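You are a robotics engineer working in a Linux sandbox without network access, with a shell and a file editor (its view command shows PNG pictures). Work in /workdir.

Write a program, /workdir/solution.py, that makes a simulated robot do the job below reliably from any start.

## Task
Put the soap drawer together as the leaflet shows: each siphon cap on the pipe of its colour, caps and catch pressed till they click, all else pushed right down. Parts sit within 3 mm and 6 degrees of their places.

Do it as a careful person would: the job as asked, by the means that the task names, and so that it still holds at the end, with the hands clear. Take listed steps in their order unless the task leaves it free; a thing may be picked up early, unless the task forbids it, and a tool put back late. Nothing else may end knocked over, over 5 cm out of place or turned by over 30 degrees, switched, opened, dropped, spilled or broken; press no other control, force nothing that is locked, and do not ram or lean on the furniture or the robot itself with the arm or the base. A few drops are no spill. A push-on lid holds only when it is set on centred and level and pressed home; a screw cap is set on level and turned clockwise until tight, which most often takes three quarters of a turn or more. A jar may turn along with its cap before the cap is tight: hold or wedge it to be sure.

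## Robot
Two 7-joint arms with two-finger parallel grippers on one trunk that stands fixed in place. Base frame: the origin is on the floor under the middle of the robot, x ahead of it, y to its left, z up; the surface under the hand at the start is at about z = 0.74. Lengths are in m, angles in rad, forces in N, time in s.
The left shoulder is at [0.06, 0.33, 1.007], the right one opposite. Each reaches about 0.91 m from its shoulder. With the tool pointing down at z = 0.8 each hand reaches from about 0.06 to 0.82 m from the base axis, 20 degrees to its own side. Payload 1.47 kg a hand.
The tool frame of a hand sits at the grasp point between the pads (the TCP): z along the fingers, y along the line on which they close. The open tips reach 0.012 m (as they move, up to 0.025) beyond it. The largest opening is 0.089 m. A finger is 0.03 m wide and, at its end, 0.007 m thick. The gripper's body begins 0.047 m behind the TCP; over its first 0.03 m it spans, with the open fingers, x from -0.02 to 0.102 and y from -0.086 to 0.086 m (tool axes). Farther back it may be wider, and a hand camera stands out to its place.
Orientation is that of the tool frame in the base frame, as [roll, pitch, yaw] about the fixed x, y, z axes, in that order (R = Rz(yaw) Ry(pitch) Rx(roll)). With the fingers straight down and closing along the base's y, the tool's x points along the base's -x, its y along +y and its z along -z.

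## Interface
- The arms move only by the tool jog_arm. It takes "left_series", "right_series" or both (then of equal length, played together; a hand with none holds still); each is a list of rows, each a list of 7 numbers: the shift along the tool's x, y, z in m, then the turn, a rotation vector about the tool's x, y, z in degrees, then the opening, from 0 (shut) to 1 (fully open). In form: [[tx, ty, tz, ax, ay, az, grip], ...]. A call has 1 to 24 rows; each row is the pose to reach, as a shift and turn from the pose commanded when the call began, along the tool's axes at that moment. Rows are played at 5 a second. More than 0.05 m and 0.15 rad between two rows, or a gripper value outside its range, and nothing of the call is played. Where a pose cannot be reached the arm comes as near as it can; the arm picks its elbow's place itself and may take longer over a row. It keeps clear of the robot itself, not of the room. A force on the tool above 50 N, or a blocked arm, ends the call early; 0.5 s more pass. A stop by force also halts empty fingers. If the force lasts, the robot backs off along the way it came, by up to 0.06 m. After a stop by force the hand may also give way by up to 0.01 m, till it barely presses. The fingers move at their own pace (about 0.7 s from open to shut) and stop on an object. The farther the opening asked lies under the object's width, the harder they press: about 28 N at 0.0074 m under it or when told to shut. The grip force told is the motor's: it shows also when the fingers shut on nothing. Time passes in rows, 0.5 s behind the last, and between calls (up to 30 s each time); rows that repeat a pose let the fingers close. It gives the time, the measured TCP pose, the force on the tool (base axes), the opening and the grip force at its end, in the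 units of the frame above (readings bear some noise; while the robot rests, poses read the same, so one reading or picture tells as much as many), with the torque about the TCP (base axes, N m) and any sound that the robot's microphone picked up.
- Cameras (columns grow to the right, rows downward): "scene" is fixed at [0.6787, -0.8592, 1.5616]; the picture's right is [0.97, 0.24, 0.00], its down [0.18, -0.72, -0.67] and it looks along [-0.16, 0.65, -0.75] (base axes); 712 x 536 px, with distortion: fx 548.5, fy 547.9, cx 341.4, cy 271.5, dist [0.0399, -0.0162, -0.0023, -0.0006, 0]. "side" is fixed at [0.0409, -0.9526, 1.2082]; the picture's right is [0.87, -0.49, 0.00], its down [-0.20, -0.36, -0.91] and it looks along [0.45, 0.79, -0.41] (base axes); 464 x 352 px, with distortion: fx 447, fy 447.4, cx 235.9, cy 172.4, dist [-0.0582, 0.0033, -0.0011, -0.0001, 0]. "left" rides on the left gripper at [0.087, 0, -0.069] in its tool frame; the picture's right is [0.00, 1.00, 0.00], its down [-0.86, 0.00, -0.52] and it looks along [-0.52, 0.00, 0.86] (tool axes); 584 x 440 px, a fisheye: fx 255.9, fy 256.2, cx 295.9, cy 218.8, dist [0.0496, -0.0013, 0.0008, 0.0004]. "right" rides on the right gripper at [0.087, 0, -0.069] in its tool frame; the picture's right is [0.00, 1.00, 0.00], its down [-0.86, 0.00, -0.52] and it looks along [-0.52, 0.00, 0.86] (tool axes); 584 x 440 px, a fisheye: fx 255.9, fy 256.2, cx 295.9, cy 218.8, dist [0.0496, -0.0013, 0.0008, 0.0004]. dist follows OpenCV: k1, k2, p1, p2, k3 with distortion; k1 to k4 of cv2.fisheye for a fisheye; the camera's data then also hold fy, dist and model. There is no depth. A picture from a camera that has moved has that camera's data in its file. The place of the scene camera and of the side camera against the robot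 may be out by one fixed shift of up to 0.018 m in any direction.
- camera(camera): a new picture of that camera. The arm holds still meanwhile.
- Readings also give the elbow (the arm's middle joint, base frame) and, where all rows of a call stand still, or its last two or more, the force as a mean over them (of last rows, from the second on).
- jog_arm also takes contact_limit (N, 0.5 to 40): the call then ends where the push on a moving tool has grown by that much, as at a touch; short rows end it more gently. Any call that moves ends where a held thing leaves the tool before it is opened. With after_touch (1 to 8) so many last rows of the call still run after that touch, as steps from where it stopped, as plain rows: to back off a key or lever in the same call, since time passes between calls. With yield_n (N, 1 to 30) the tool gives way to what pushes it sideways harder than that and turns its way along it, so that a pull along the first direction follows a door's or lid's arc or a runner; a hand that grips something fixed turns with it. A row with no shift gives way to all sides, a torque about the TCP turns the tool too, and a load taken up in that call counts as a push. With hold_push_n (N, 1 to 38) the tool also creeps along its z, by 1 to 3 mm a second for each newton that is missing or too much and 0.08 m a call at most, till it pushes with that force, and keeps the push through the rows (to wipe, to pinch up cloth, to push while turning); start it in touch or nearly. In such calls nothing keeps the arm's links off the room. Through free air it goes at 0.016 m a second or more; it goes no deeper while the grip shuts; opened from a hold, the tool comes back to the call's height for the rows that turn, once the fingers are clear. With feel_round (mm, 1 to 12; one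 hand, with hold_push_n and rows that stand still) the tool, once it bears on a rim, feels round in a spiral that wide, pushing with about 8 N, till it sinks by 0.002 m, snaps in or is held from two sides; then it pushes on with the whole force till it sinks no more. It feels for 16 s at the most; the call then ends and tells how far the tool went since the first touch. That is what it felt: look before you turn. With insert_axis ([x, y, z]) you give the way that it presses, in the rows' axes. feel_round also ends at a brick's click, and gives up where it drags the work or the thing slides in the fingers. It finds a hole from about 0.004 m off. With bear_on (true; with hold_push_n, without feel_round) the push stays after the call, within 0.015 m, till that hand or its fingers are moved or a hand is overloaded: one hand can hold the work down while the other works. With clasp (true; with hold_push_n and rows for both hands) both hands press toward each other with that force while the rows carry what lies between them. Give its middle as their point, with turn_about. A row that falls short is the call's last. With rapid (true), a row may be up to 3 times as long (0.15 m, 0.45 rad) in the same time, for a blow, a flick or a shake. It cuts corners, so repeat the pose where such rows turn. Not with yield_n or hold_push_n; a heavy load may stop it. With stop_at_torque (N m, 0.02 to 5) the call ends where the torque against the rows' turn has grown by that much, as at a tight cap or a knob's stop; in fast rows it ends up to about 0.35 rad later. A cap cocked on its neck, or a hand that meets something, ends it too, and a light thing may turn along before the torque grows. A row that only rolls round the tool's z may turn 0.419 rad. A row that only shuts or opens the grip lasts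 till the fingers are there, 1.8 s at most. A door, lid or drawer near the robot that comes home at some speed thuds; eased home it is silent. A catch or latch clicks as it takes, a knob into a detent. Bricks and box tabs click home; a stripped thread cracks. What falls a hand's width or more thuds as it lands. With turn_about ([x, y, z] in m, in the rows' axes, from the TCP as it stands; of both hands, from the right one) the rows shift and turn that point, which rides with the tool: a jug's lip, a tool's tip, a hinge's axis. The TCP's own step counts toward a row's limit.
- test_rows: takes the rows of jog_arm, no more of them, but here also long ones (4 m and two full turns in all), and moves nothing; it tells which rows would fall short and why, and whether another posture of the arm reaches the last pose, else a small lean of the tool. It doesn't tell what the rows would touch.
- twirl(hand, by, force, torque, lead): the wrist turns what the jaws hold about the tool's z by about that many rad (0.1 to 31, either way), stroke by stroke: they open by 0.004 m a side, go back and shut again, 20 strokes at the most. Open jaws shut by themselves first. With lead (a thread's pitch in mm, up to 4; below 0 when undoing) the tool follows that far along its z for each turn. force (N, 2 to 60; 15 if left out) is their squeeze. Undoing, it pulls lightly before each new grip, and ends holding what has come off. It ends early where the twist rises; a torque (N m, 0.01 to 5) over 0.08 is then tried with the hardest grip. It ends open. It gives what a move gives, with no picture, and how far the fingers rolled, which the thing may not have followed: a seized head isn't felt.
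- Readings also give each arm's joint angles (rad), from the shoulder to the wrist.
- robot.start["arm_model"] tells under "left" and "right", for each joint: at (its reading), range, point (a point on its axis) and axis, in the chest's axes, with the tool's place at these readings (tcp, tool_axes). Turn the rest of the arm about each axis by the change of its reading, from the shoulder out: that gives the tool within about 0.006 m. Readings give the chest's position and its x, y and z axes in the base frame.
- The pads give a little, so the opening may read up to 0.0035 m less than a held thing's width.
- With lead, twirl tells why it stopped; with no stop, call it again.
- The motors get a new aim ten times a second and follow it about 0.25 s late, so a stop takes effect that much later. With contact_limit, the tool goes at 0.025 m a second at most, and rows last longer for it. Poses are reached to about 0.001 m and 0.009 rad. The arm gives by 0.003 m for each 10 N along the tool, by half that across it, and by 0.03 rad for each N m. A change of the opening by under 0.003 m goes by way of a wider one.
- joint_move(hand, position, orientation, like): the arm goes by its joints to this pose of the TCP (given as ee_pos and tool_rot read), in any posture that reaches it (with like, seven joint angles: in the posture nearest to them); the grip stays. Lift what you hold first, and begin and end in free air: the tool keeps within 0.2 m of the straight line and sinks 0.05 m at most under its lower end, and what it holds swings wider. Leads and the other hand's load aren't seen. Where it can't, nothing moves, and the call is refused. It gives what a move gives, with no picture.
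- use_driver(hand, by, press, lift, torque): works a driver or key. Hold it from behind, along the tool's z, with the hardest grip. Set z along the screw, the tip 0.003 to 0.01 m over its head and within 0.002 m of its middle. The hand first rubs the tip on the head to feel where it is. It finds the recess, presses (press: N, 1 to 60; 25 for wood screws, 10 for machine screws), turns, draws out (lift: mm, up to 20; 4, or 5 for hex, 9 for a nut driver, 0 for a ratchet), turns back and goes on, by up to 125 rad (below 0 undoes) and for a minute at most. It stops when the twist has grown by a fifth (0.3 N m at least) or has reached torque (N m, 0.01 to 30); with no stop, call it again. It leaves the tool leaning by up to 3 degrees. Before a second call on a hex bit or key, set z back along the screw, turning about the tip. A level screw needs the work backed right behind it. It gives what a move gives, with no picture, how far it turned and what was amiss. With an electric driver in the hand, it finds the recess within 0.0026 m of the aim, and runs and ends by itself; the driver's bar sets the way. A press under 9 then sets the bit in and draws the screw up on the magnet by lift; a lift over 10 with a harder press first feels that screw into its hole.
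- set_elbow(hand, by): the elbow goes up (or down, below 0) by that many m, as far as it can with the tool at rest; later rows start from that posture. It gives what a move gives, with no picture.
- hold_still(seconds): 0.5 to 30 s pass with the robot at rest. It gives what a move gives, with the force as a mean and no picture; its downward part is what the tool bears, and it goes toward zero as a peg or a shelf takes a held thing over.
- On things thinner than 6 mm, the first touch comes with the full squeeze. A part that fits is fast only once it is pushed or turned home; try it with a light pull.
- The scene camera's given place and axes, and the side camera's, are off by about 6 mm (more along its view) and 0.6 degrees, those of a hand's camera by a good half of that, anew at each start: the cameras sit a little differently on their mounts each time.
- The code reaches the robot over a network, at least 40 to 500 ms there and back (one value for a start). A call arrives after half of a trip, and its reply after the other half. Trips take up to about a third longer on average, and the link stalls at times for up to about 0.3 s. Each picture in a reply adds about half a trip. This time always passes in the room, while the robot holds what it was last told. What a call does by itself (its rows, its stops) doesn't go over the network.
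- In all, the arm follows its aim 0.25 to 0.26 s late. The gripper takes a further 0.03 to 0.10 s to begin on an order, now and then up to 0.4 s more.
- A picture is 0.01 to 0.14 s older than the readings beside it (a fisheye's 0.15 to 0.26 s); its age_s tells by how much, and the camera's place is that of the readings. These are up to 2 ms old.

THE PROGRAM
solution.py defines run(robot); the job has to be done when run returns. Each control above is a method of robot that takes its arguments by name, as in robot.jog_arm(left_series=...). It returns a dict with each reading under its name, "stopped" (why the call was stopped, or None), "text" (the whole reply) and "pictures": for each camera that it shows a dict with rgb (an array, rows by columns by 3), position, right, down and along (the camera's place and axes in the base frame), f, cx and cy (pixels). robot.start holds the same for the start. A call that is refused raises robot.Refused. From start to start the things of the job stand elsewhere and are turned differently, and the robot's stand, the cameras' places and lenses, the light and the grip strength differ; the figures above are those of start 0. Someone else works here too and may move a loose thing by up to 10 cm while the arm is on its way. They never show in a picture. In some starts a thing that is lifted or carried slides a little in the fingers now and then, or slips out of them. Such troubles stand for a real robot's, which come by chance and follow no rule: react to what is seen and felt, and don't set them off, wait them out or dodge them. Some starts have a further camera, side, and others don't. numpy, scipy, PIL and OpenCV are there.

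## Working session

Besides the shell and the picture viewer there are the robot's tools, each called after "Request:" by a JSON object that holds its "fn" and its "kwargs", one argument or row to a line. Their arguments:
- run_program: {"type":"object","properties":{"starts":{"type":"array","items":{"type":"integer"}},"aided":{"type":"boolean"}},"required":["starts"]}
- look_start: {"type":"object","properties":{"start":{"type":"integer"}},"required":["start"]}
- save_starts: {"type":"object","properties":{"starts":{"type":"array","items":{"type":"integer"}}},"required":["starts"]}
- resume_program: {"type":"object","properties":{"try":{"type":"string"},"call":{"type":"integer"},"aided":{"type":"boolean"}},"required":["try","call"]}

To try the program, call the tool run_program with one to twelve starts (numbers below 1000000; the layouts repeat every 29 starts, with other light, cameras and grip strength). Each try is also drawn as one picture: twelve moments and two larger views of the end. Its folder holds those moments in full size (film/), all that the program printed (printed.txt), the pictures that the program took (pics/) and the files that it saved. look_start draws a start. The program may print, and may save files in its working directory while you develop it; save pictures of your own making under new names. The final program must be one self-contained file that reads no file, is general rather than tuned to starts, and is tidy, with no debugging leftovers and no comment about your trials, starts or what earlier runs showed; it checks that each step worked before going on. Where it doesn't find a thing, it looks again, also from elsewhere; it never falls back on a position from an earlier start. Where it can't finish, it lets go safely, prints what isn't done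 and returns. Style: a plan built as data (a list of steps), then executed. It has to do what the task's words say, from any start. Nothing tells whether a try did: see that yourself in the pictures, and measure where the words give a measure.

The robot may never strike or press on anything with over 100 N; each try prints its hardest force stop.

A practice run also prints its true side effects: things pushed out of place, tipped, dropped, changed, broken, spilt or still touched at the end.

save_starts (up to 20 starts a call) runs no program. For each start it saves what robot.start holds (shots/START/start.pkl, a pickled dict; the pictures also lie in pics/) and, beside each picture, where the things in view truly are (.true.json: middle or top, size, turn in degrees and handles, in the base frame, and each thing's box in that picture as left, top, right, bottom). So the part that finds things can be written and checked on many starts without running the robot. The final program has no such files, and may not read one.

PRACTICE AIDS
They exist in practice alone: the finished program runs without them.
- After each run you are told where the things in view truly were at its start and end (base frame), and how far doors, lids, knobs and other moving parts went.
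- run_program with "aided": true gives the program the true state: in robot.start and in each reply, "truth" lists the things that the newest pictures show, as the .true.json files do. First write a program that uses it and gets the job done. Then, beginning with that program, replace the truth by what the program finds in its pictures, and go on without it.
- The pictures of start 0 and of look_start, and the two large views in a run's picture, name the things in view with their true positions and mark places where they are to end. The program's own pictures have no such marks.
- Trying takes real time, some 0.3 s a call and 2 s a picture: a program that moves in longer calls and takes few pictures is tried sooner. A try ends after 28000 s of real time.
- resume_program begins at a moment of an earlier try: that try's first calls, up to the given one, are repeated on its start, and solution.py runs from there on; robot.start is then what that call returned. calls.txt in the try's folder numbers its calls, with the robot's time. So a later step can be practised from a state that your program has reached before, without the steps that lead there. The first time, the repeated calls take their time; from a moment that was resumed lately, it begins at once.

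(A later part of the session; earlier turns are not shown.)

```bash
cd /workdir && cat src/50_arm* src/60_cell*
```

```text
# ---------------------------------------------------------------- the arms

SHUT, IDLE_OPENING, FULL_OPENING = 0.0012, 0.012, 0.089
DOWN = np.diag([-1.0, 1.0, -1.0])


def tip_reach(opening):
    """How far the finger tips stand beyond the TCP; they swing forward as they shut."""
    return np.sqrt(0.055 ** 2 - (opening / 2 - 0.009) ** 2) - 0.03


@functools.lru_cache(None)
def hand_boxes(opening):
    """The gripper, its camera and the wrist in the tool's frame."""
    tip, side = tip_reach(opening) * 1000, opening * 500
    spans = [[span(18), span(40), (-47, tip - 42)], [(-26, 36), span(53), (-150, -45)],
             [(-62, -26), span(35), (-118, -72)], [(36, 116), span(24), (-102, -54)],
             [span(44), span(44), (-290, -150)]]
    for s in (-1, 1):
        spans += [[span(15), (s * side, s * (side + 7)), (tip - 42, tip)],
                  [span(10), (s * side, s * (side + 13.5)), (tip - 45, tip - 7)],
                  [span(17), (s * (side + 2), s * (side + 26)), (tip - 55, tip - 36)],
                  [span(17), (s * (side + 2), s * (side + 50)), (-85, tip - 55)]]
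    return Boxes.spanning(np.array(spans) / 1000)


class Chain:
    """An arm's kinematics, for many postures at once."""

    def __init__(self, start, side):
        model = start["arm_model"][side]
        chest = pose(start["chest position"], np.transpose(start["chest axes"]))
        self.zero, self.range = np.array(model["at"]), np.array(model["range"])
        self.points, self.axes = carry(chest, model["point"]), unit(np.array(model["axis"]) @ chest[:3, :3].T)
        self.tool = chest @ pose(model["tcp"], Rotation.from_matrix(np.transpose(model["tool_axes"])).as_matrix())
        self.shoulder = self.points[0]
        self.limits = self.range + [0.15, -0.15]
        self.limits[3, 0] = 0.72

    def forward(self, joints):
        """The tool frames, and each joint's point and axis."""
        frames, points, axes = np.tile(np.eye(4), (len(joints), 1, 1)), [], []
        for point, axis, angle in zip(self.points, self.axes, (joints - self.zero).T):
            points.append(frames[:, :3, :3] @ point + frames[:, :3, 3])
            axes.append(frames[:, :3, :3] @ axis)
            step = np.tile(np.eye(4), (len(joints), 1, 1))
            step[:, :3, :3] = Rotation.from_rotvec(angle[:, None] * axis).as_matrix()
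            step[:, :3, 3] = point - step[:, :3, :3] @ point
            frames = frames @ step
        return frames @ self.tool, np.stack(points, 1), np.stack(axes, 1)

    def slack(self, frames):
        """How much farther than these tool frames the arm could comfortably stretch."""
        wrist = frames[..., :3, 3] - 0.247 * frames[..., :3, 2] - self.shoulder
        along = (wrist * frames[..., :3, 2]).sum(-1)
        aside = np.sqrt(np.maximum((wrist ** 2).sum(-1) - along ** 2, 0))
        return 0.632 - np.hypot(along, aside - 0.076)

    def solve(self, frames):
        """Elbow-up postures for the tool frames, and which of them are well within the joints' ranges."""
        frames = np.asarray(frames).reshape(-1, 4, 4)
        if not len(frames):
            return np.zeros((0, 7)), np.zeros(0, bool)
        wrist = frames[:, :3, 3] - 0.247 * frames[:, :3, 2] - self.shoulder
        rest = np.tile([0.0, 0.2, 0.0, 1.4, 0.0, 1.2, 0.0], (len(frames), 1))
        ahead = self.forward(rest[:1])[1][0, 5] - self.shoulder
        bearing = np.arctan2(wrist[:, 1], wrist[:, 0]) - np.arctan2(ahead[1], ahead[0])
        rest[:, 0] = np.sign(self.axes[0, 2]) * wrapped(bearing)
        joints = rest.copy()
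        for k in range(22):
            reached, points, axes = self.forward(joints)
            swing = turn_of(frames[:, :3, :3] @ reached[:, :3, :3].transpose(0, 2, 1))
            if k == 0:
                joints[:, 6] = (swing * axes[:, 6]).sum(1)
                continue
            error = np.c_[frames[:, :3, 3] - reached[:, :3, 3], 0.3 * swing]
            slopes = np.concatenate([np.cross(axes, reached[:, None, :3, 3] - points), 0.3 * axes], 2)
            normal = slopes.transpose(0, 2, 1) @ slopes + 1e-4 * np.eye(6)
            step = (slopes @ np.linalg.solve(normal, error[..., None]))[..., 0]
            joints += step * np.minimum(1, 0.4 / (np.abs(step).max(1, keepdims=True) + 1e-9))
            joints[:, :6] = joints[:, :6].clip(*self.limits[:6].T)
        joints[:, 6] = wrapped(joints[:, 6])
        return joints, (np.linalg.norm(error, axis=1) < 0.002) & (np.abs(joints[:, 6]) < 2.85)

    def links(self, joints):
        """Boxes round the upper arm, the forearm and the wrist."""
        frames, points, _ = self.forward(np.array([joints], float))
        line = [*points[0, [1, 3, 5]], carry(frames[0], -0.2 * Z)]
        middles, axes, halves = [], [], []
        for start, end in zip(line, line[1:]):
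            along = unit(end - start)
            aside = unit(np.cross(along, Z + 0.01 * X))
            middles.append((start + end) / 2)
            axes.append(np.c_[along, aside, np.cross(along, aside)])
            halves.append([np.linalg.norm(end - start) / 2 + 0.04, 0.05, 0.05])
        return Boxes(np.array(middles), np.array(axes), np.array(halves))


def glide(start, end, stride=0.045, spin=None):
    """Frames a row apart on a straight line; the tool's z swings the short way while it rolls by `spin`."""
    swing = swing_between(start[:3, 2], end[:3, 2])
    if spin is None:
        spin = roll_between(start, end)
    way = end[:3, 3] - start[:3, 3]
    count = int(np.ceil(max(np.linalg.norm(way) / stride, np.hypot(np.linalg.norm(swing), spin) / 0.14, 1e-6)))
    return [pose(start[:3, 3] + share * way, turn(share * swing) @ start[:3, :3] @ turn(share * spin * Z))
            for share in np.arange(1, count + 1) / count]


class Hand:
    """One arm with its gripper and camera: its newest readings and its plain moves."""

    def __init__(self, robot, side, order):
        self.robot, self.side, self.order = robot, side, order
        self.chain, self.lens = Chain(robot.start, side), Lens()
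        self.outward = Y if side == "left" else -Y
        self.read(robot.start)
        self.asked = self.opening
        self.camera = inverse(self.frame) @ camera_frame(robot.start["pictures"][side])
        self.load, self.clicked = None, False

    def read(self, reply):
        side = self.side
        self.frame = pose(reply[f"{side}_ee_pos"], Rotation.from_euler("xyz", reply[f"{side}_tool_rot"]).as_matrix())
        self.force, self.joints = np.array(reply[f"{side}_force"]), np.array(reply[f"{side}_joint angles"])
        self.opening = float(np.clip(reply[f"{side}_opening"], 0, FULL_OPENING))

    def boxes(self):
        return hand_boxes(round(self.opening, 3)).at(self.frame)

    def body(self):
        return Boxes.joined([self.boxes(), self.chain.links(self.joints)])

    def held(self):
        return self.frame @ inverse(self.load.grasp.frame)

    def rows(self, base, frames):
        moves = [twist_of(inverse(base) @ frame) for frame in frames]
        for before, move in zip(moves, moves[1:]):
            other_way = move[3:] - 2 * np.pi * unit(move[3:])
            move[3:] = min(move[3:], other_way, key=lambda spin: np.linalg.norm(spin - before[3:]))
        return {f"{self.side}_series": [[*move[:3].tolist(), *np.degrees(move[3:]).tolist(),
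                                         min(1.0, self.asked / FULL_OPENING)] for move in moves]}

    def play(self, frames, **options):
        """Leads the tool through the frames; false where it was stopped, other than for a slip already known."""
        base, calls = self.frame, -(-len(frames) // 24)
        for chunk in np.array_split(np.array(frames), calls):
            reply = self.order("jog_arm", **self.rows(base, chunk), **options)
            self.clicked |= any(sound in str(reply.get("heard")) for sound in ("snap", "click"))
            if "left the tool" in str(reply["stopped"]):
                return self.play(frames, **options)
            if reply["stopped"]:
                return False
            base = chunk[-1]
        return True

    def rest(self, rows=1):
        return self.play([self.frame] * rows)

    def follow(self, frames):
        """Plays a path and waits for the arm; true if it has come to the path's end."""
        if not self.play(frames + frames[-1:]):
            return False
        for _ in range(4):
            before = self.frame
            if gap(before, frames[-1])[0] < 0.005 or not self.rest() or gap(before, self.frame)[0] < 0.0005:
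                break
        distance, angle = gap(self.frame, frames[-1])
        return distance < 0.012 and angle < 0.06

    def trim(self, target, within=0.0004, lever=0.05):
        """Works off what the arm's play leaves between the tool and a frame close by."""
        for attempt in range(6):
            distance, angle = gap(self.frame, target)
            if max(distance, angle * lever) < within * (1 + 0.25 * attempt):
                break
            self.play(glide(self.frame, between(self.frame, target, 1.0 if distance > 0.0015 else 0.7)))

    def feel(self, target, limit, stride=0.004):
        """Goes straight and slowly to the target; false if it met a push of `limit` on the way."""
        return self.play(glide(self.frame, target, stride), contact_limit=limit)

    def push(self, force, rows=6, **options):
        """Bears straight down with that force."""
        self.play([self.frame] * rows, hold_push_n=force, insert_axis=(-self.frame[2, :3]).tolist(), **options)

    def set_opening(self, opening):
        self.asked = float(np.clip(opening, 0, FULL_OPENING))
        self.rest(2)

    def reaches_along(self, frames):
        """Whether the robot itself expects to follow these frames from its present posture."""
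        picks = np.unique(np.linspace(0, len(frames) - 1, min(len(frames), 24)).round().astype(int))
        reply = self.robot.test_rows(**self.rows(self.frame, [frames[k] for k in picks]))
        return f"{self.side} hand would fall short" not in reply

# ---------------------------------------------------------------- the cell: what is where, and how to get about

SAFE_HEIGHT = TABLE + 0.078
FRESH_POSTURES = ((0, -0.22, 0, 2.12, 0, 1.24), (0, 0.33, 0, 1.46, 0, 1.35))


class Trouble(Exception):
    """Something did not go as meant; the step goes on from what is then seen."""


class NoWay(Trouble):
    """A hand cannot get to where it was sent."""


@dataclass(eq=False)
class Grasp:
    """The tool's frame in a thing's own, the width between the pads, how poor a hold that is, and its bite."""
    frame: np.ndarray
    width: float
    cost: float = 0.0
    bite: float = np.inf


@dataclass
class Load:
    """What a hand holds and how; a doubtful load is set down, to be taken afresh."""
    kind: Kind
    grasp: Grasp
    doubtful: bool = False


class Cell:
    """The two hands and all that is known of the table."""

    def __init__(self, robot):
        self.robot = robot
        self.hands = [Hand(robot, side, self.order) for side in ("left", "right")]
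        self.at, self.fitted, self.watched, self.ground = {}, [], [], None

    def order(self, control, **arguments):
        """Works one of the robot's controls and takes down the readings; a slip ends what was going on."""
        reply = getattr(self.robot, control)(**arguments)
        for hand in self.hands:
            hand.read(reply)
        for hand in self.hands:
            if hand.load and (hand.opening < SHUT or f"({hand.side} hand): the held thing left" in str(reply["stopped"])):
                raise Trouble(f"the {self.release(hand, fallen=True).name} slipped out of the fingers")
        return reply

    def release(self, hand, fallen=False):
        """Takes down that a hand holds its load no longer: that stays where it is, or has fallen straight down."""
        kind, frame, hand.load = hand.load.kind, hand.held(), None
        if fallen and not self.holder(kind):
            frame = shifted(frame, Z * (TABLE + 0.004 - carry(frame, kind.shape.corners)[:, 2].min()))
        self.note(kind, frame)
        return kind

    def other(self, hand):
        return self.hands[hand is self.hands[0]]

    def holder(self, kind):
        return next((hand for hand in self.hands if hand.load and hand.load.kind is kind), None)

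    def where(self, kind):
        return self.holder(kind).held() if self.holder(kind) else self.at[kind]

    def note(self, kind, frame):
        """Takes down where a thing is; what is in the shell goes along with it."""
        if hand := self.holder(kind):
            hand.load.grasp = Grasp(inverse(frame) @ hand.frame, hand.load.grasp.width)
        for part in self.contents() if kind is SHELL and kind in self.at else ():
            self.at[part] = frame @ inverse(self.at[SHELL]) @ self.at[part]
        self.at[kind] = frame

    def contents(self):
        """The parts that are fitted to the shell or lie in it."""
        inside = [kind for kind, frame in self.at.items() if kind is not SHELL and (
            np.abs(carry(inverse(self.at[SHELL]) @ frame, kind.shape.middle)[:2]) < (0.078, 0.118)).all()]
        return list(dict.fromkeys(self.fitted + inside))

    def things(self, *without):
        """Boxes round all that is not in a hand."""
        return Boxes.joined([kind.shape.boxes.at(frame) for kind, frame in self.at.items()
                             if kind not in without and not self.holder(kind)]
                            + ([self.ground.back_row] if self.ground else []))

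    def screens(self, kind):
        """Boxes round the others, which may hide the thing from a camera or prop it up."""
        return Boxes.joined([other.shape.boxes.at(self.where(other)) for other in self.at if other is not kind])


def room(boxes, obstacles, far=0.03):
    """The least gap between the boxes and the table or the obstacles."""
    above = boxes.lowest() - TABLE
    return above if above < 0 else min(above, boxes.clearance(obstacles, far))


def outfit(hand):
    """The hand and what it holds, in the tool's frame."""
    boxes = [hand_boxes(round(opening, 3)) for opening in {hand.opening, hand.opening if hand.load else hand.asked}]
    return Boxes.joined(boxes + ([hand.load.kind.shape.boxes.at(inverse(hand.load.grasp.frame))] if hand.load else []))


def whole_arm(hand):
    return Boxes.joined([outfit(hand).at(hand.frame), hand.chain.links(hand.joints)])


def backed(tool, distance):
    return tool @ pose(-distance * Z)


def effort(hand, frame, joints):
    """Roughly the seconds it takes to get to a frame."""
    swing = np.linalg.norm(swing_between(hand.frame[:3, 2], frame[:3, 2]))
    return max(gap(hand.frame, frame)[0] / 0.2, np.hypot(swing, joints[6] - hand.joints[6]) / 0.7)


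def raised(hand, frame, height, slant=0.0):
    """The frame lifted to at least that height, and drawn in by the slant or as the arm's reach calls for."""
    rise = max(0.0, height - frame[2, 3])
    lifted = shifted(frame, rise * Z)
    short = min(0.0, hand.chain.slack(frame)) - hand.chain.slack(lifted)
    return shifted(lifted, unit((hand.chain.shoulder - frame[:3, 3]) * [1, 1, 0]) * max(slant * rise, 1.2 * short))


def route(hand, target, height, slant, spin):
    """Up to a height, across and down again, with a pause at each corner."""
    up, over = raised(hand, hand.frame, height, slant), raised(hand, target, height, slant)
    rise = glide(hand.frame, up) + [up] if gap(hand.frame, up)[0] > 0.001 else []
    fall = [over] + glide(over, target) if gap(over, target)[0] > 0.001 else []
    return rise + glide(up, over, spin=spin) + fall


def clear_paths(hand, target, obstacles):
    """Paths to the target that keep clear of the obstacles and cross the table at a safe height."""
    chain, moving = hand.chain, outfit(hand)
    ends = [(frame, room(moving.at(frame), obstacles), moving.at(frame).lowest()) for frame in (hand.frame, target)]

    def clear(frame, widening):
        boxes, wide, low = moving.at(frame), 0.02, SAFE_HEIGHT
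        for end, gap_there, lowest in ends:
            wide = min(wide, min(gap_there, 0.8 * gap_there) - 0.002 + widening * gap(frame, end)[0])
            low = min(low, lowest - 0.004 + np.linalg.norm((frame - end)[:2, 3]) + 0.1 * gap(frame, end)[1])
        return boxes.lowest() >= low and room(boxes, obstacles) >= wide

    joints, roll = chain.solve(target)[0][0], roll_between(hand.frame, target)
    wanted = (np.sign(chain.axes[6] @ chain.tool[:3, 2]) * (joints[6] - hand.joints[6])
              + (joints[0] - hand.joints[0]) * chain.axes[0] @ target[:3, 2])
    heights = TABLE + np.arange(0.1, 0.42, 0.03)
    heights = [0.0, *heights[heights > min(hand.frame[2, 3], target[2, 3]) + 0.01]]
    spins = sorted((roll, roll - np.copysign(2 * np.pi, roll)), key=lambda spin: abs(spin - wanted))
    for spin, (slant, widening) in itertools.product(spins, ((0, 0.15), (0.35, 0.1), (0, 0.01))):
        paths = (route(hand, target, height, slant, spin) for height in heights)
        clear_ones = (path for path in paths if all(clear(frame, widening) for frame in path))
        yield from itertools.islice(clear_ones, 0, 1 if slant or widening < 0.1 else 5, 2)


def travel(cell, hand, target, aside=True):
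    """Takes a hand to a frame through free air; with `aside` the other hand makes way if need be."""
    other = cell.other(hand)
    there = Boxes.joined([outfit(hand).at(target), hand.chain.links(hand.chain.solve(target)[0][0])])
    if aside and there.clearance(whole_arm(other), 0.05) < 0.04:
        park(cell, other)
    for attempt in range(3):
        obstacles = Boxes.joined([cell.things(), whole_arm(other).grown(0.005)])
        path = next(filter(hand.reaches_along, clear_paths(hand, target, obstacles)), None)
        if path and hand.follow(path) and (abs(hand.joints[0]) < 2.8 or attempt == 2):
            return
        if aside and attempt == 0 and not is_parked(other):
            park(cell, other)
        elif attempt < 2:
            unwind(cell, hand, target)
    raise NoWay(f"the {hand.side} hand found no way")


def swing_toward(cell, hand, posture):
    """Moves an arm by its joints to a posture or, if the robot finds no way, part of the way; gives the share."""
    for share in (1.0, 0.6, 0.35, 0.2):
        like = hand.joints + share * (posture - hand.joints)
        frame = hand.chain.forward(like[None])[0][0]
        if outfit(hand).at(frame).lowest() > SAFE_HEIGHT + 0.05:
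            with contextlib.suppress(cell.robot.Refused):
                cell.order("joint_move", hand=hand.side, position=frame[:3, 3].tolist(), like=like.tolist(),
                           orientation=Rotation.from_matrix(frame[:3, :3]).as_euler("xyz").tolist())
                return share
    return 0.0


def unwind(cell, hand, target):
    """Brings an arm into a fresh posture, high above its own side of the table, with the wrist set for the target."""
    postures = np.c_[FRESH_POSTURES, np.full(2, hand.chain.solve(target)[0][0, 6].clip(-2.8, 2.8))]
    hand.follow(glide(hand.frame, raised(hand, hand.frame, TABLE + 0.3)))
    upright = turn(swing_between(hand.frame[:3, 2], -Z)) @ hand.frame[:3, :3]
    hand.follow(glide(hand.frame, pose(hand.chain.forward(postures)[0][:, :3, 3].mean(0), upright)))
    with contextlib.suppress(cell.robot.Refused):
        cell.order("set_elbow", hand=hand.side, by=0.3)
    for posture in postures:
        for _ in range(4):
            if not 0 < swing_toward(cell, hand, posture) < 1:
                break


def parking_spot(hand):
    return hand.outward * 0.46 + [0.38, 0, TABLE + 0.25]


def is_parked(hand):
    return np.linalg.norm(hand.frame[:3, 3] - parking_spot(hand)) < 0.03


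def park(cell, hand):
    """Takes a hand out to its own side, clear of the work."""
    if not is_parked(hand):
        frames = [pose(parking_spot(hand), turn(heading * Z) @ DOWN) for heading in np.arange(12) * np.pi / 6]
        choices = [(effort(hand, frame, joints) + 0.5 * abs(joints[6]), k) for k, (frame, joints, fine)
                   in enumerate(zip(frames, *hand.chain.solve(frames))) if fine]
        travel(cell, hand, frames[min(choices)[1]], aside=False)
```

```bash
cd /workdir && cat src/70_look* src/80_grasp*
```

```text
# ---------------------------------------------------------------- looking

SEEN, CLEARLY_SEEN, PLAINLY_SEEN = 0.22, 0.36, 0.5
SURVEY_SPOTS = ((0.52, 0.06), (0.72, 0.1), (0.72, 0.4), (0.5, 0.38))
SEARCH_ROUNDS = ((0, 1), (0.14, 0.3), (0.3, 0.3), (0.14, 0.3), (np.inf, 1), (0.14, 0.3), (0.14, SEEN), (0.14, SEEN))


def picture(cell, hand):
    reply = cell.robot.camera(camera=hand.side)
    return View(reply["pictures"][hand.side], hand.lens, Boxes.joined([hand.boxes(), cell.other(hand).body()]))


def looking(hand, point, distance, heading, lean):
    """The tool frame from which the camera sees the point, a little above the fingers."""
    rotation = turn(heading * Z) @ turn(lean * Y) @ DOWN
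    return pose(point - rotation @ carry(hand.camera, [0, -0.12 * distance, distance]), rotation)


def viewpoints(cell, hand, kind, frame, distance, earlier):
    """Free tool frames to look at a thing from: first those near at hand that show much of it, and anew."""
    middle, other = carry(frame, kind.shape.middle), cell.other(hand)
    tools = [looking(hand, middle, distance, heading, lean) for heading in np.arange(16) * np.pi / 8
             for lean in (0.5, 0.25, 0.0, -0.25, -0.5, -0.75)]
    busy = Boxes.joined([whole_arm(other).at(pose(-drop * Z)) for drop in (0, 0.06) if other.load])
    things = cell.things()
    screens = Boxes.joined([cell.screens(kind)] + [other.body()] * bool(other.load))
    choices = []
    for tool, joints, fine in zip(tools, *hand.chain.solve(tools)):
        boxes = outfit(hand).at(tool)
        if not fine or hand.chain.slack(tool) < 0 or boxes.lowest() < SAFE_HEIGHT or room(boxes, things) < 0.02:
            continue
        if Boxes.joined([boxes, hand.chain.links(joints)]).clearance(busy, 0.05) < 0.03:
            continue
        eye = (tool @ hand.camera)[:3, 3]
        index, outline = kind.shape.edges_from(carry(inverse(frame), eye))
        points = carry(frame, kind.shape.points[index[outline]])
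        shown = ~Boxes.joined([screens, boxes]).hide(eye, points)
        if shown.mean() > 0.15:
            spread = np.linalg.eigvalsh(np.cov(unit(points[shown] - eye).T))[1:].prod() ** 0.25
            sight = unit(eye - middle)
            news = min([np.linalg.norm(np.cross(sight, unit(view.frame[:3, 3] - middle))) for view in earlier]
                       + [0.8, 0.3 + abs(sight @ other.frame[:3, 1]) if cell.holder(kind) else 1])
            choices.append((np.log(shown.mean() * spread * (news + 0.05)) - 0.07 * effort(hand, tool, joints), tool))
    return [tool for _, tool in sorted(choices, key=lambda choice: -choice[0])]


def look_at(cell, hands, kind, frame, distance, earlier):
    """A picture of a thing by the first of the hands that gets to a viewpoint, or None."""
    for hand in hands:
        for tool in [tool for extra in (0, 0.05, 0.12) for tool in
                     viewpoints(cell, hand, kind, frame, distance + extra, earlier)[:2]][:2]:
            with contextlib.suppress(NoWay):
                travel(cell, hand, tool, aside=not cell.other(hand).load)
                return picture(cell, hand)
    return None


def nearest_hands(cell, point):
    return sorted(cell.hands, key=lambda hand: np.linalg.norm(hand.chain.shoulder - point) + bool(hand.load))


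def survey(cell):
    """Pictures of the whole table, straight down from high above."""
    views, rotation = [], turn(np.pi * Z) @ turn(0.54 * Y) @ DOWN
    for hand in (hand for hand in cell.hands if not hand.load):
        park(cell, cell.other(hand))
        hand.asked = IDLE_OPENING
        for x, y in SURVEY_SPOTS:
            eye = hand.outward * y + [x, 0, TABLE + 0.41]
            travel(cell, hand, pose(eye - rotation @ hand.camera[:3, 3], rotation))
            views.append(picture(cell, hand))
    return views


def search(cell, kind, views, within=np.inf, upright=False):
    """The best fit of a thing anywhere so near its last known place, or None."""
    near, best = carry(cell.at.get(kind, np.eye(4)), kind.shape.middle), None
    others = {other: frame for other, frame in cell.at.items() if other is not kind}
    if kind.shape.colour == "white":
        walls = Boxes.joined(other.shape.boxes.at(others[other]) for other in (SHELL, PANEL) if other in others)
        views = [view.veiled(walls.grown(0.005)) for view in views]
    floors = cell.ground.floors(others, near, within, kind in (DIVIDER, PANEL) and not upright)
    for rests in [rests_of(kind)[:1]] if upright or kind in (SHELL, RACK) else [rests_of(kind), leanings_of(kind)]:
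        if rests and (best is None or best.score < CLEARLY_SEEN + 0.04):
            fits = [best, identify(kind, rests, views, floors, cell.screens(kind))]
            best = max(filter(None, fits), key=lambda fit: fit.score, default=None)
    return best


def calibrate(cell):
    """Learns how the two cameras really sit, from pictures of the shell from several sides."""
    views = []
    for hand in cell.hands[::-1]:
        own = []
        for _ in range(4):
            own += filter(None, [look_at(cell, [hand], SHELL, cell.at[SHELL], 0.22, own)])
        views += own
    fit = settled(SHELL, cell.at[SHELL], cell.screens(SHELL))
    former = [(hand.lens.twist, hand.lens.weight) for hand in cell.hands]
    adjust([fit], views, WIDE, calibrate=True)
    if fit.score < CLEARLY_SEEN:
        for hand, (twist_before, weight) in zip(cell.hands, former):
            hand.lens.twist, hand.lens.weight = twist_before, weight
        raise Trouble("the shell was not seen clearly")
    cell.note(SHELL, fit.frame)


def take_stock(cell):
    """Finds the table, the shell and then every other thing."""
    cell.at.clear()
    views = survey(cell)
    cell.ground = Ground(views)
    shell = search(cell, SHELL, views[:4])
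    if shell is None:
        raise Trouble("the shell was not found")
    cell.note(SHELL, shell.frame)
    calibrate(cell)
    for kind in (RACK, PANEL, BLUE_CAP, YELLOW_CAP, SIEVE, CUP, COVER, CATCH, ORANGE, GREEN, DIVIDER):
        for upright in (False,) if kind in (CATCH, DIVIDER) else (True, False):
            fit = search(cell, kind, views, upright=upright)
            if fit and fit.score > SEEN:
                cell.note(kind, fit.frame)
                break


def refit(cell, kind, views, frame):
    """The best fit of a resting thing that starts from the frame."""
    return best_fit(lambda start: settled(kind, start, cell.screens(kind)), [frame], views)


def locate(cell, kind):
    """Looks closely at a thing till a fresh search finds nothing better, each time farther round; gives the views."""
    views = []
    for within, enough in SEARCH_ROUNDS:
        fit = None
        if kind in cell.at:
            hands = nearest_hands(cell, cell.at[kind][:3, 3])
            distance = 0.3 if 0.2 < within < np.inf else 0.22 if kind in (SHELL, RACK) else 0.17
            views += filter(None, [look_at(cell, hands, kind, cell.at[kind], distance, views[-2:])])
            fit = right_way_round(kind, refit(cell, kind, views[-2:], cell.at[kind]))
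            if fit.score > SEEN:
                cell.note(kind, fit.frame)
            if fit.score > CLEARLY_SEEN and kind in (SHELL, RACK):
                return views[-2:]
        if within == np.inf or kind not in cell.at:
            views, within = survey(cell) + views[-4:], np.inf
        found = within and search(cell, kind, views, within)
        rival = found and max(found, refit(cell, kind, views[-2:], found.frame), key=belief)
        agreed = fit and rival and (np.abs(kind.difference(fit.frame, rival.frame)) < (0.003, 0.003, 0.12)).all()
        if rival and not agreed and belief(rival) > max(SEEN, belief(fit) + 0.05 if fit else 0):
            cell.note(kind, rival.frame)
        elif fit and fit.score > enough and belief(fit) > 0.7 * enough:
            return views[-2:]
    raise Trouble(f"the {kind.name} was not found")


def regauge(cell, hand, views):
    """The best fit of a held thing: as it was taken or, where that is clearly better, slid between the pads."""
    kind, screens = hand.load.kind, cell.screens(hand.load.kind)
    contact = hand.frame @ pose(Z * (tip_reach(hand.load.grasp.width) - 0.007))

    def pinched(shift, swing, frame):
        play = leeway(frame, hand.frame[:3, :3], (shift, 0.0007, shift), (0.015, swing, 0.015))
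        return Fit(kind.shape, frame, play, screens)

    fit = best_fit(functools.partial(pinched, 0.001, 0.008), [hand.held()], views, steady=hand.lens)
    slides = [(0, 0, 0)] + [(x, z, swing) for x in (-0.008, 0, 0.008) for z in (0, 0.008)
                            for swing in (-0.4, -0.2, 0, 0.2, 0.4) if fit.score < PLAINLY_SEEN]
    starts = [contact @ twist([x, 0, z, 0, swing, 0]) @ inverse(contact) @ hand.held() for x, z, swing in slides]
    slid = best_fit(functools.partial(pinched, 0.005, 0.1), starts, views, [FAR], hand.lens)
    return slid if slid.score > fit.score + 0.03 + min(0.12, 0.5 * gap(slid.frame, fit.frame)[1]) else fit


def measured(cell, kind, views, turned=False):
    """The fit of a thing, held or at rest; None if the pictures do not show it about where it was taken to be."""
    hand = cell.holder(kind)
    fit = regauge(cell, hand, views) if hand else refit(cell, kind, views, cell.at[kind])
    fit = right_way_round(kind, fit) if turned else fit
    return fit if fit.score > SEEN else None


def remeasure(cell, kind, views, turned=False):
    """Sets a thing's frame right by the pictures; false if they do not show it there."""
    fit = measured(cell, kind, views, turned)
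    if fit:
        cell.note(kind, fit.frame)
    return bool(fit)


def relate(cell, kind, views):
    """Sets a part's frame and the shell's right against each other; gives the part's score, 0 if it is not seen."""
    if not remeasure(cell, SHELL, views):
        locate(cell, SHELL)
        raise Trouble("the shell had to be found again")
    hand = cell.holder(kind)
    part, shell = measured(cell, kind, views, turned=bool(hand)), settled(SHELL, cell.at[SHELL], cell.screens(SHELL))
    if part:
        adjust([shell, part], [view.loosened(hand and hand.lens) for view in views], FAR[1:], calibrate=True)
        cell.note(SHELL, shell.frame)
        cell.note(kind, part.frame)
    return part.score if part else 0.0

# ---------------------------------------------------------------- choosing grasps

BACK_OFF = 0.045
TILTS = np.radians([0, 12, -12, 24, -24, 36, -36, 48, -48])
PICK_SPARES, RELEASE_SPARES = (0.016, 0.009, 0.005), (0.014, 0.007, 0.004)


@dataclass
class Stand:
    """A hand at a thing: its grasp, the thing's frame, how wide the fingers may open there, and the cost."""
    hand: Hand
    grasp: Grasp
    thing: np.ndarray
    opening: float
    cost: float = 0.0

    @property
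    def tool(self):
        return self.thing @ self.grasp.frame


def bite_of(shape, tool, width):
    """How far inside their rims both pads bear on a form."""
    x, y, z = carry(inverse(tool), np.r_[shape.points, shape.filling]).T
    inset = np.minimum(0.015 - np.abs(x), tip_reach(width) - z)
    return min(inset[np.abs(side * y - width / 2) < 0.0025].max(initial=0) for side in (1, -1))


@functools.lru_cache(None)
def grasps_of(kind, pressing=False):
    """Every grasp that a thing's pinches allow, or every way to press on it."""
    grasps, least = [], 0.004 if kind.stands else 0.001
    for rank, pinch in enumerate(pinch for pinch in kind.pinches if (pinch.width == 0) == pressing):
        width, across = pinch.width / 1000, np.eye(3)[pinch.axis]
        ways = [side * axis for axis in np.delete(np.eye(3), pinch.axis, 0) for side in (1, -1)]
        for (k, point), (j, depth), way, tilt in itertools.product(
                enumerate(pinch.points), enumerate(pinch.depths), ways, TILTS):
            aside = np.cross(across, way)
            along = way * np.cos(tilt) + aside * np.sin(tilt)
            tip = (point + way * (depth - 15 * abs(np.sin(tilt))) + aside * 10 * np.sin(2 * tilt)) / 1000
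            tool = pose(tip - along * tip_reach(width), np.c_[np.cross(across, along), across, along])
            bite, cost = bite_of(kind.shape, tool, width), 0.25 * rank ** 2 + 0.02 * k + 0.12 * j
            bears = hand_boxes(0.0).at(tool).clearance(kind.shape.boxes) < 0.0005 if pressing else bite > least
            if bears:
                grasps += [Grasp(tool @ standing(0, 0, 0, roll), width, cost, bite) for roll in (0, np.pi)]
    return grasps


@functools.lru_cache(None)
def skewed_grasps_of(kind):
    """Grasps that come at a thing's faces askew; they do for sliding it, as it turns to fit the fingers."""
    return [Grasp(about @ standing(0, 0, 0, skew) @ inverse(about) @ grasp.frame, grasp.width, grasp.cost + abs(skew))
            for grasp in grasps_of(kind) if grasp.frame[2, 2] < -0.5 and abs(grasp.frame[2, 1]) < 0.1
            for about in [pose(carry(grasp.frame, 0.015 * Z))] for skew in (-0.7, -0.45, -0.2, 0.2, 0.45, 0.7)]


def rough_grasps_of(kind, frame, leans):
    """Grasps on whatever of a thing comes between the pads; they do for getting it out of a corner or from afar."""
    points, grasps = carry(frame, np.r_[kind.shape.points, kind.shape.filling]), []
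    for heading, lean, aside, depth in itertools.product(
            np.arange(24) * np.pi / 12, leans, (0, 0.008, -0.008, 0.014, -0.014), (0.02, 0.012, 0.006)):
        rotation = turn(heading * Z) @ turn(lean * Y) @ DOWN
        local = points @ rotation
        along = local[:, 0].mean() + aside
        beside = local[np.abs(local[:, 0] - along) < 0.015]
        if len(beside) > 20:
            tip = min(beside[:, 2].min() + depth, beside[:, 2].max() - 0.001)
            pinched = beside[beside[:, 2] <= tip, 1]
            if len(pinched) > 20 and 0.002 < (width := np.ptp(pinched)) < FULL_OPENING - 0.005:
                middle = (pinched.min() + pinched.max()) / 2
                tool = pose(rotation @ (along, middle, tip - tip_reach(width)), rotation)
                tool = shifted(tool, Z * max(0.0, TABLE + 0.001 - hand_boxes(round(width, 3)).at(tool).lowest()))
                grasp = inverse(frame) @ tool
                if (bite := bite_of(kind.shape, grasp, width)) > 0.0005:
                    cost = 20 * abs(aside) + 10 * width - 20 * depth + 0.5 * ramp(bite, 0.005, 0.001)
                    grasps.append(Grasp(grasp, width, cost, bite))
    return grasps


def drawing_back(tool, opening):
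    """The room that a hand takes on its way to a frame or from it."""
    return Boxes.joined([hand_boxes(round(opening, 3)).at(backed(tool, share * BACK_OFF))
                         for share in np.linspace(0, 1, 4)])


def lifting(tool, opening):
    return Boxes.joined([hand_boxes(round(opening, 3)).at(shifted(tool, rise * Z)) for rise in (0, 0.02, 0.04)])


@functools.lru_cache(None)
def goes_round(kind, grasp, opening):
    """Whether the hand gets into a grasp without meeting the thing itself."""
    return drawing_back(grasp.frame, opening).clearance(kind.shape.boxes, 0.0) > -0.0008


def crampedness(boxes, obstacles):
    """What it costs that a hand has little room beside it; below it, little is enough."""
    wide = room(boxes, obstacles, 0.004)
    if wide < -0.0005 or boxes.lowest() < TABLE + 0.0008:
        return np.inf
    beside = wide if wide >= 0.004 else max(wide, room(boxes.at(pose(0.003 * Z)), obstacles, 0.004))
    return 0.6 * (ramp(beside, 0.004, 0) + ramp(wide, 0.0012, -0.0005))


def stands(cell, hand, kind, frame, grasps, spares):
    """For each grasp that it can, the best way for a hand to take or leave a thing in a frame."""
    frames, obstacles, found = np.array(kind.alike(frame)), cell.things(kind), []
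    tools = frames @ np.reshape([grasp.frame for grasp in grasps], (-1, 1, 4, 4))
    tilt = np.arccos(np.clip(-tools[..., 2, 2], -1, 1))
    slack = np.minimum(hand.chain.slack(tools), hand.chain.slack(pose(0.05 * Z) @ tools))
    likely = (tilt < 1.0) & (slack > 0)
    joints, fine = hand.chain.solve(tools[likely])
    costs = 2 * tilt ** 2 + 0.2 * ramp(slack, 0.03, 0)
    costs[likely] += np.where(fine, 0.2 * ramp(np.abs(joints[:, 6]), 2.0, 2.85), np.inf)
    costs[~likely] = np.inf
    for grasp, row, bounds in zip(grasps, tools, costs):
        best = Stand(hand, grasp, frame, 0.0, np.inf)
        for k, (rank, spare) in itertools.product(np.argsort(bounds), enumerate(spares)):
            cost, opening = bounds[k] + grasp.cost + 0.06 * rank ** 2, min(FULL_OPENING, grasp.width + spare)
            if cost < best.cost and goes_round(kind, grasp, opening):
                cost += crampedness(Boxes.joined([drawing_back(row[k], opening), lifting(row[k], grasp.width)]), obstacles)
                if cost < best.cost:
                    best = Stand(hand, grasp, frames[k], opening, cost)
        found += [best] * bool(best.cost < np.inf)
    return sorted(found, key=lambda stand: stand.cost)


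def all_stands(cell, kind, frame, grasps, spares):
    return sorted((stand for hand in cell.hands for stand in stands(cell, hand, kind, frame, grasps, spares)),
                  key=lambda stand: stand.cost)


def picks_of(cell, kind, frame):
    return all_stands(cell, kind, frame, grasps_of(kind), PICK_SPARES)


def best_carry(cell, kind, picks, frame):
    """The best of the picks from which the same hand can leave the thing in the frame, with that stand."""
    pairs = []
    for hand in cell.hands:
        own = {pick.grasp: pick for pick in picks if pick.hand is hand}
        pairs += [(own[place.grasp], place) for place in stands(cell, hand, kind, frame, list(own), RELEASE_SPARES)]
    return min(pairs, key=lambda pair: pair[0].cost + pair[1].cost, default=None)


def free_frames(cell, kind, rests, spare):
    """Frames in which a thing could rest with so much free table round it, first where both hands reach best."""
    radius = np.linalg.norm(kind.shape.corners - kind.shape.middle, axis=1).max()
    spots, obstacles = cell.ground.grid[::6, ::6].reshape(-1, 3), cell.things(kind)
    spots = sorted(spots[cell.ground.margin(spots) > radius + 0.02],
                   key=lambda spot: max(np.linalg.norm(hand.chain.shoulder - spot) for hand in cell.hands))
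    for spot, rest, heading in itertools.product(spots, rests, np.arange(0, 2 * np.pi / min(kind.fold, 2), np.pi / 4)):
        frame = standing(*spot[:2], 0, heading) @ rest
        if spot[0] > 0.36 and kind.shape.boxes.at(frame).clearance(obstacles, spare) >= spare:
            yield frame


def best_stopover(cell, kind, picks, rests, goal=None):
    """A pick and a place on the table for a thing; if a goal is given, one from which it can be carried there."""
    for spare in (0.07, 0.028):
        frames = itertools.islice(free_frames(cell, kind, rests, spare), 60)
        pairs = filter(None, (best_carry(cell, kind, picks, frame) for frame in frames))
        for pick, place in itertools.islice(pairs, 8):
            if goal is None or best_carry(cell, kind, picks_of(cell, kind, place.thing), goal):
                return pick, place
    return None


def meeting(giver, taker):
    """A frame above the table in which both hands can have their grasps on a thing, or None."""
    one, other = giver.grasp.frame, taker.grasp.frame
    if not -0.6 < one[:3, 2] @ other[:3, 2] < 0.75 or drawing_back(one, giver.grasp.width + 0.012).clearance(
            drawing_back(other, taker.grasp.width + PICK_SPARES[0]), 0.008) < 0.007:
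        return None
    across, up, outward = unit(other[:3, 2] - one[:3, 2]), -unit(other[:3, 2] + one[:3, 2]), giver.hand.outward
    level = np.c_[np.cross(outward, Z), outward, Z] @ np.c_[np.cross(across, up), across, up].T
    frames = np.array([pose((ahead, 0, TABLE + 0.2), turn(heading * Z) @ level) @ pose(-(one + other)[:3, 3] / 2)
                       for heading in (0, 0.35, -0.35, 0.7, -0.7) for ahead in (0.5, 0.44, 0.56)])
    postures = [stand.hand.chain.solve(frames @ stand.grasp.frame) for stand in (giver, taker)]
    for frame, giving, gives, taking, takes in zip(frames, *postures[0], *postures[1]):
        if gives and takes and giver.hand.chain.links(giving).clearance(taker.hand.chain.links(taking)) > 0.02:
            return frame
    return None


def best_handover(cell, kind, picks, goal):
    """The stands of a hand that can pick a thing and of the other, which can take it from there to the goal."""
    places = [Stand(place.hand, Grasp(same @ place.grasp.frame, place.grasp.width), goal, 0.0, place.cost)
              for place in all_stands(cell, kind, goal, grasps_of(kind), RELEASE_SPARES)[:150]
              for same in kind.alike(np.eye(4))[::max(1, kind.fold // 4)]]
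    pairs = [(pick, place) for pick in picks[:150] for place in places if pick.hand is not place.hand]
    for pick, place in sorted(pairs, key=lambda pair: pair[0].cost + pair[1].cost):
        frame = meeting(pick, place)
        if frame is not None:
            return pick, Stand(place.hand, place.grasp, frame, min(FULL_OPENING, place.grasp.width + PICK_SPARES[0]))
    return None


def ease(cell, step, shell):
    """How easily the hand that is to bring a part reaches its place, were the shell in that frame."""
    spot = pose(carry(shell, step.place[:3, 3] * [1, 1, 0]) + 0.11 * Z, DOWN)
    near = nearest_hands(cell, cell.at.get(step.kind, shell)[:3, 3])
    return min(hand.chain.slack(spot) for hand in near[:2 if step.kind is DIVIDER else 1])


def first_slide(cell, kind, picks, frames):
    """The first of the frames to which one of the picks can slide a thing over free table, with that pick."""
    start, boxes = cell.at[kind], kind.shape.boxes
    obstacles = cell.things(kind, *(cell.contents() if kind is SHELL else ()))
    tight = min(0.008, boxes.at(start).clearance(obstacles) - 0.001)
    for frame in frames:
        path = np.array(glide(start, frame, 0.015))
        if cell.ground.margin(carry(frame, boxes.middle)).min() < 0.02 or any(
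                boxes.at(passed).clearance(obstacles) < tight for passed in path):
            continue
        for pick in picks[:40]:
            tools, chain = path @ inverse(start) @ pick.tool, pick.hand.chain
            if chain.slack(tools).min() > 0 and all(room(drawing_back(tool, pick.opening), obstacles) > 0.002
                                                    for tool in tools) and chain.solve(tools)[1].all():
                return pick, tools[-1]
    return None


def shifts_of(frame):
    return [shifted(frame, (x, y, 0)) for x in np.arange(-0.24, 0.07, 0.015) for y in np.arange(-0.18, 0.19, 0.015)]


def shell_slide(cell, steps):
    """A slide of the shell to where the steps left are easier and the last part has room; or None."""
    shell, last = cell.at[SHELL], steps[-1]
    whole = Boxes.joined([SHELL.shape.boxes, last.kind.shape.boxes.at(last.place)])
    obstacles = cell.things(SHELL, *cell.contents(), last.kind)

    def worth(frame):
        eases = np.minimum([ease(cell, step, frame) for step in steps], 0.03)
        cramped = ramp(whole.at(frame).clearance(obstacles), 0.008, 0.002)
        return (eases[0] + eases.min() + eases.mean()) / 3 - 0.05 * gap(frame, shell)[0] - 0.05 * cramped

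    needed = worth(shell) + 0.012
    frames = sorted((frame for frame in shifts_of(shell) if worth(frame) > needed), key=worth, reverse=True)
    return frames and first_slide(cell, SHELL, picks_of(cell, SHELL, shell), frames)


def nearer_slide(cell, kind, picks):
    """A slide that brings a far thing within easy reach, or nearer to it; or None."""
    start = cell.at[kind]

    def worth(frame):
        spot = pose(carry(frame, kind.shape.middle) + 0.02 * Z, DOWN)
        return min(0.02, max(hand.chain.slack(spot) for hand in cell.hands)) - 0.1 * gap(frame, start)[0]

    needed = worth(start) + 0.02
    frames = sorted((frame for frame in shifts_of(start) if worth(frame) > needed), key=worth, reverse=True)
    return frames and first_slide(cell, kind, picks or all_stands(
        cell, kind, start, skewed_grasps_of(kind), (0.016, 0.028, 0.04)), frames)
```

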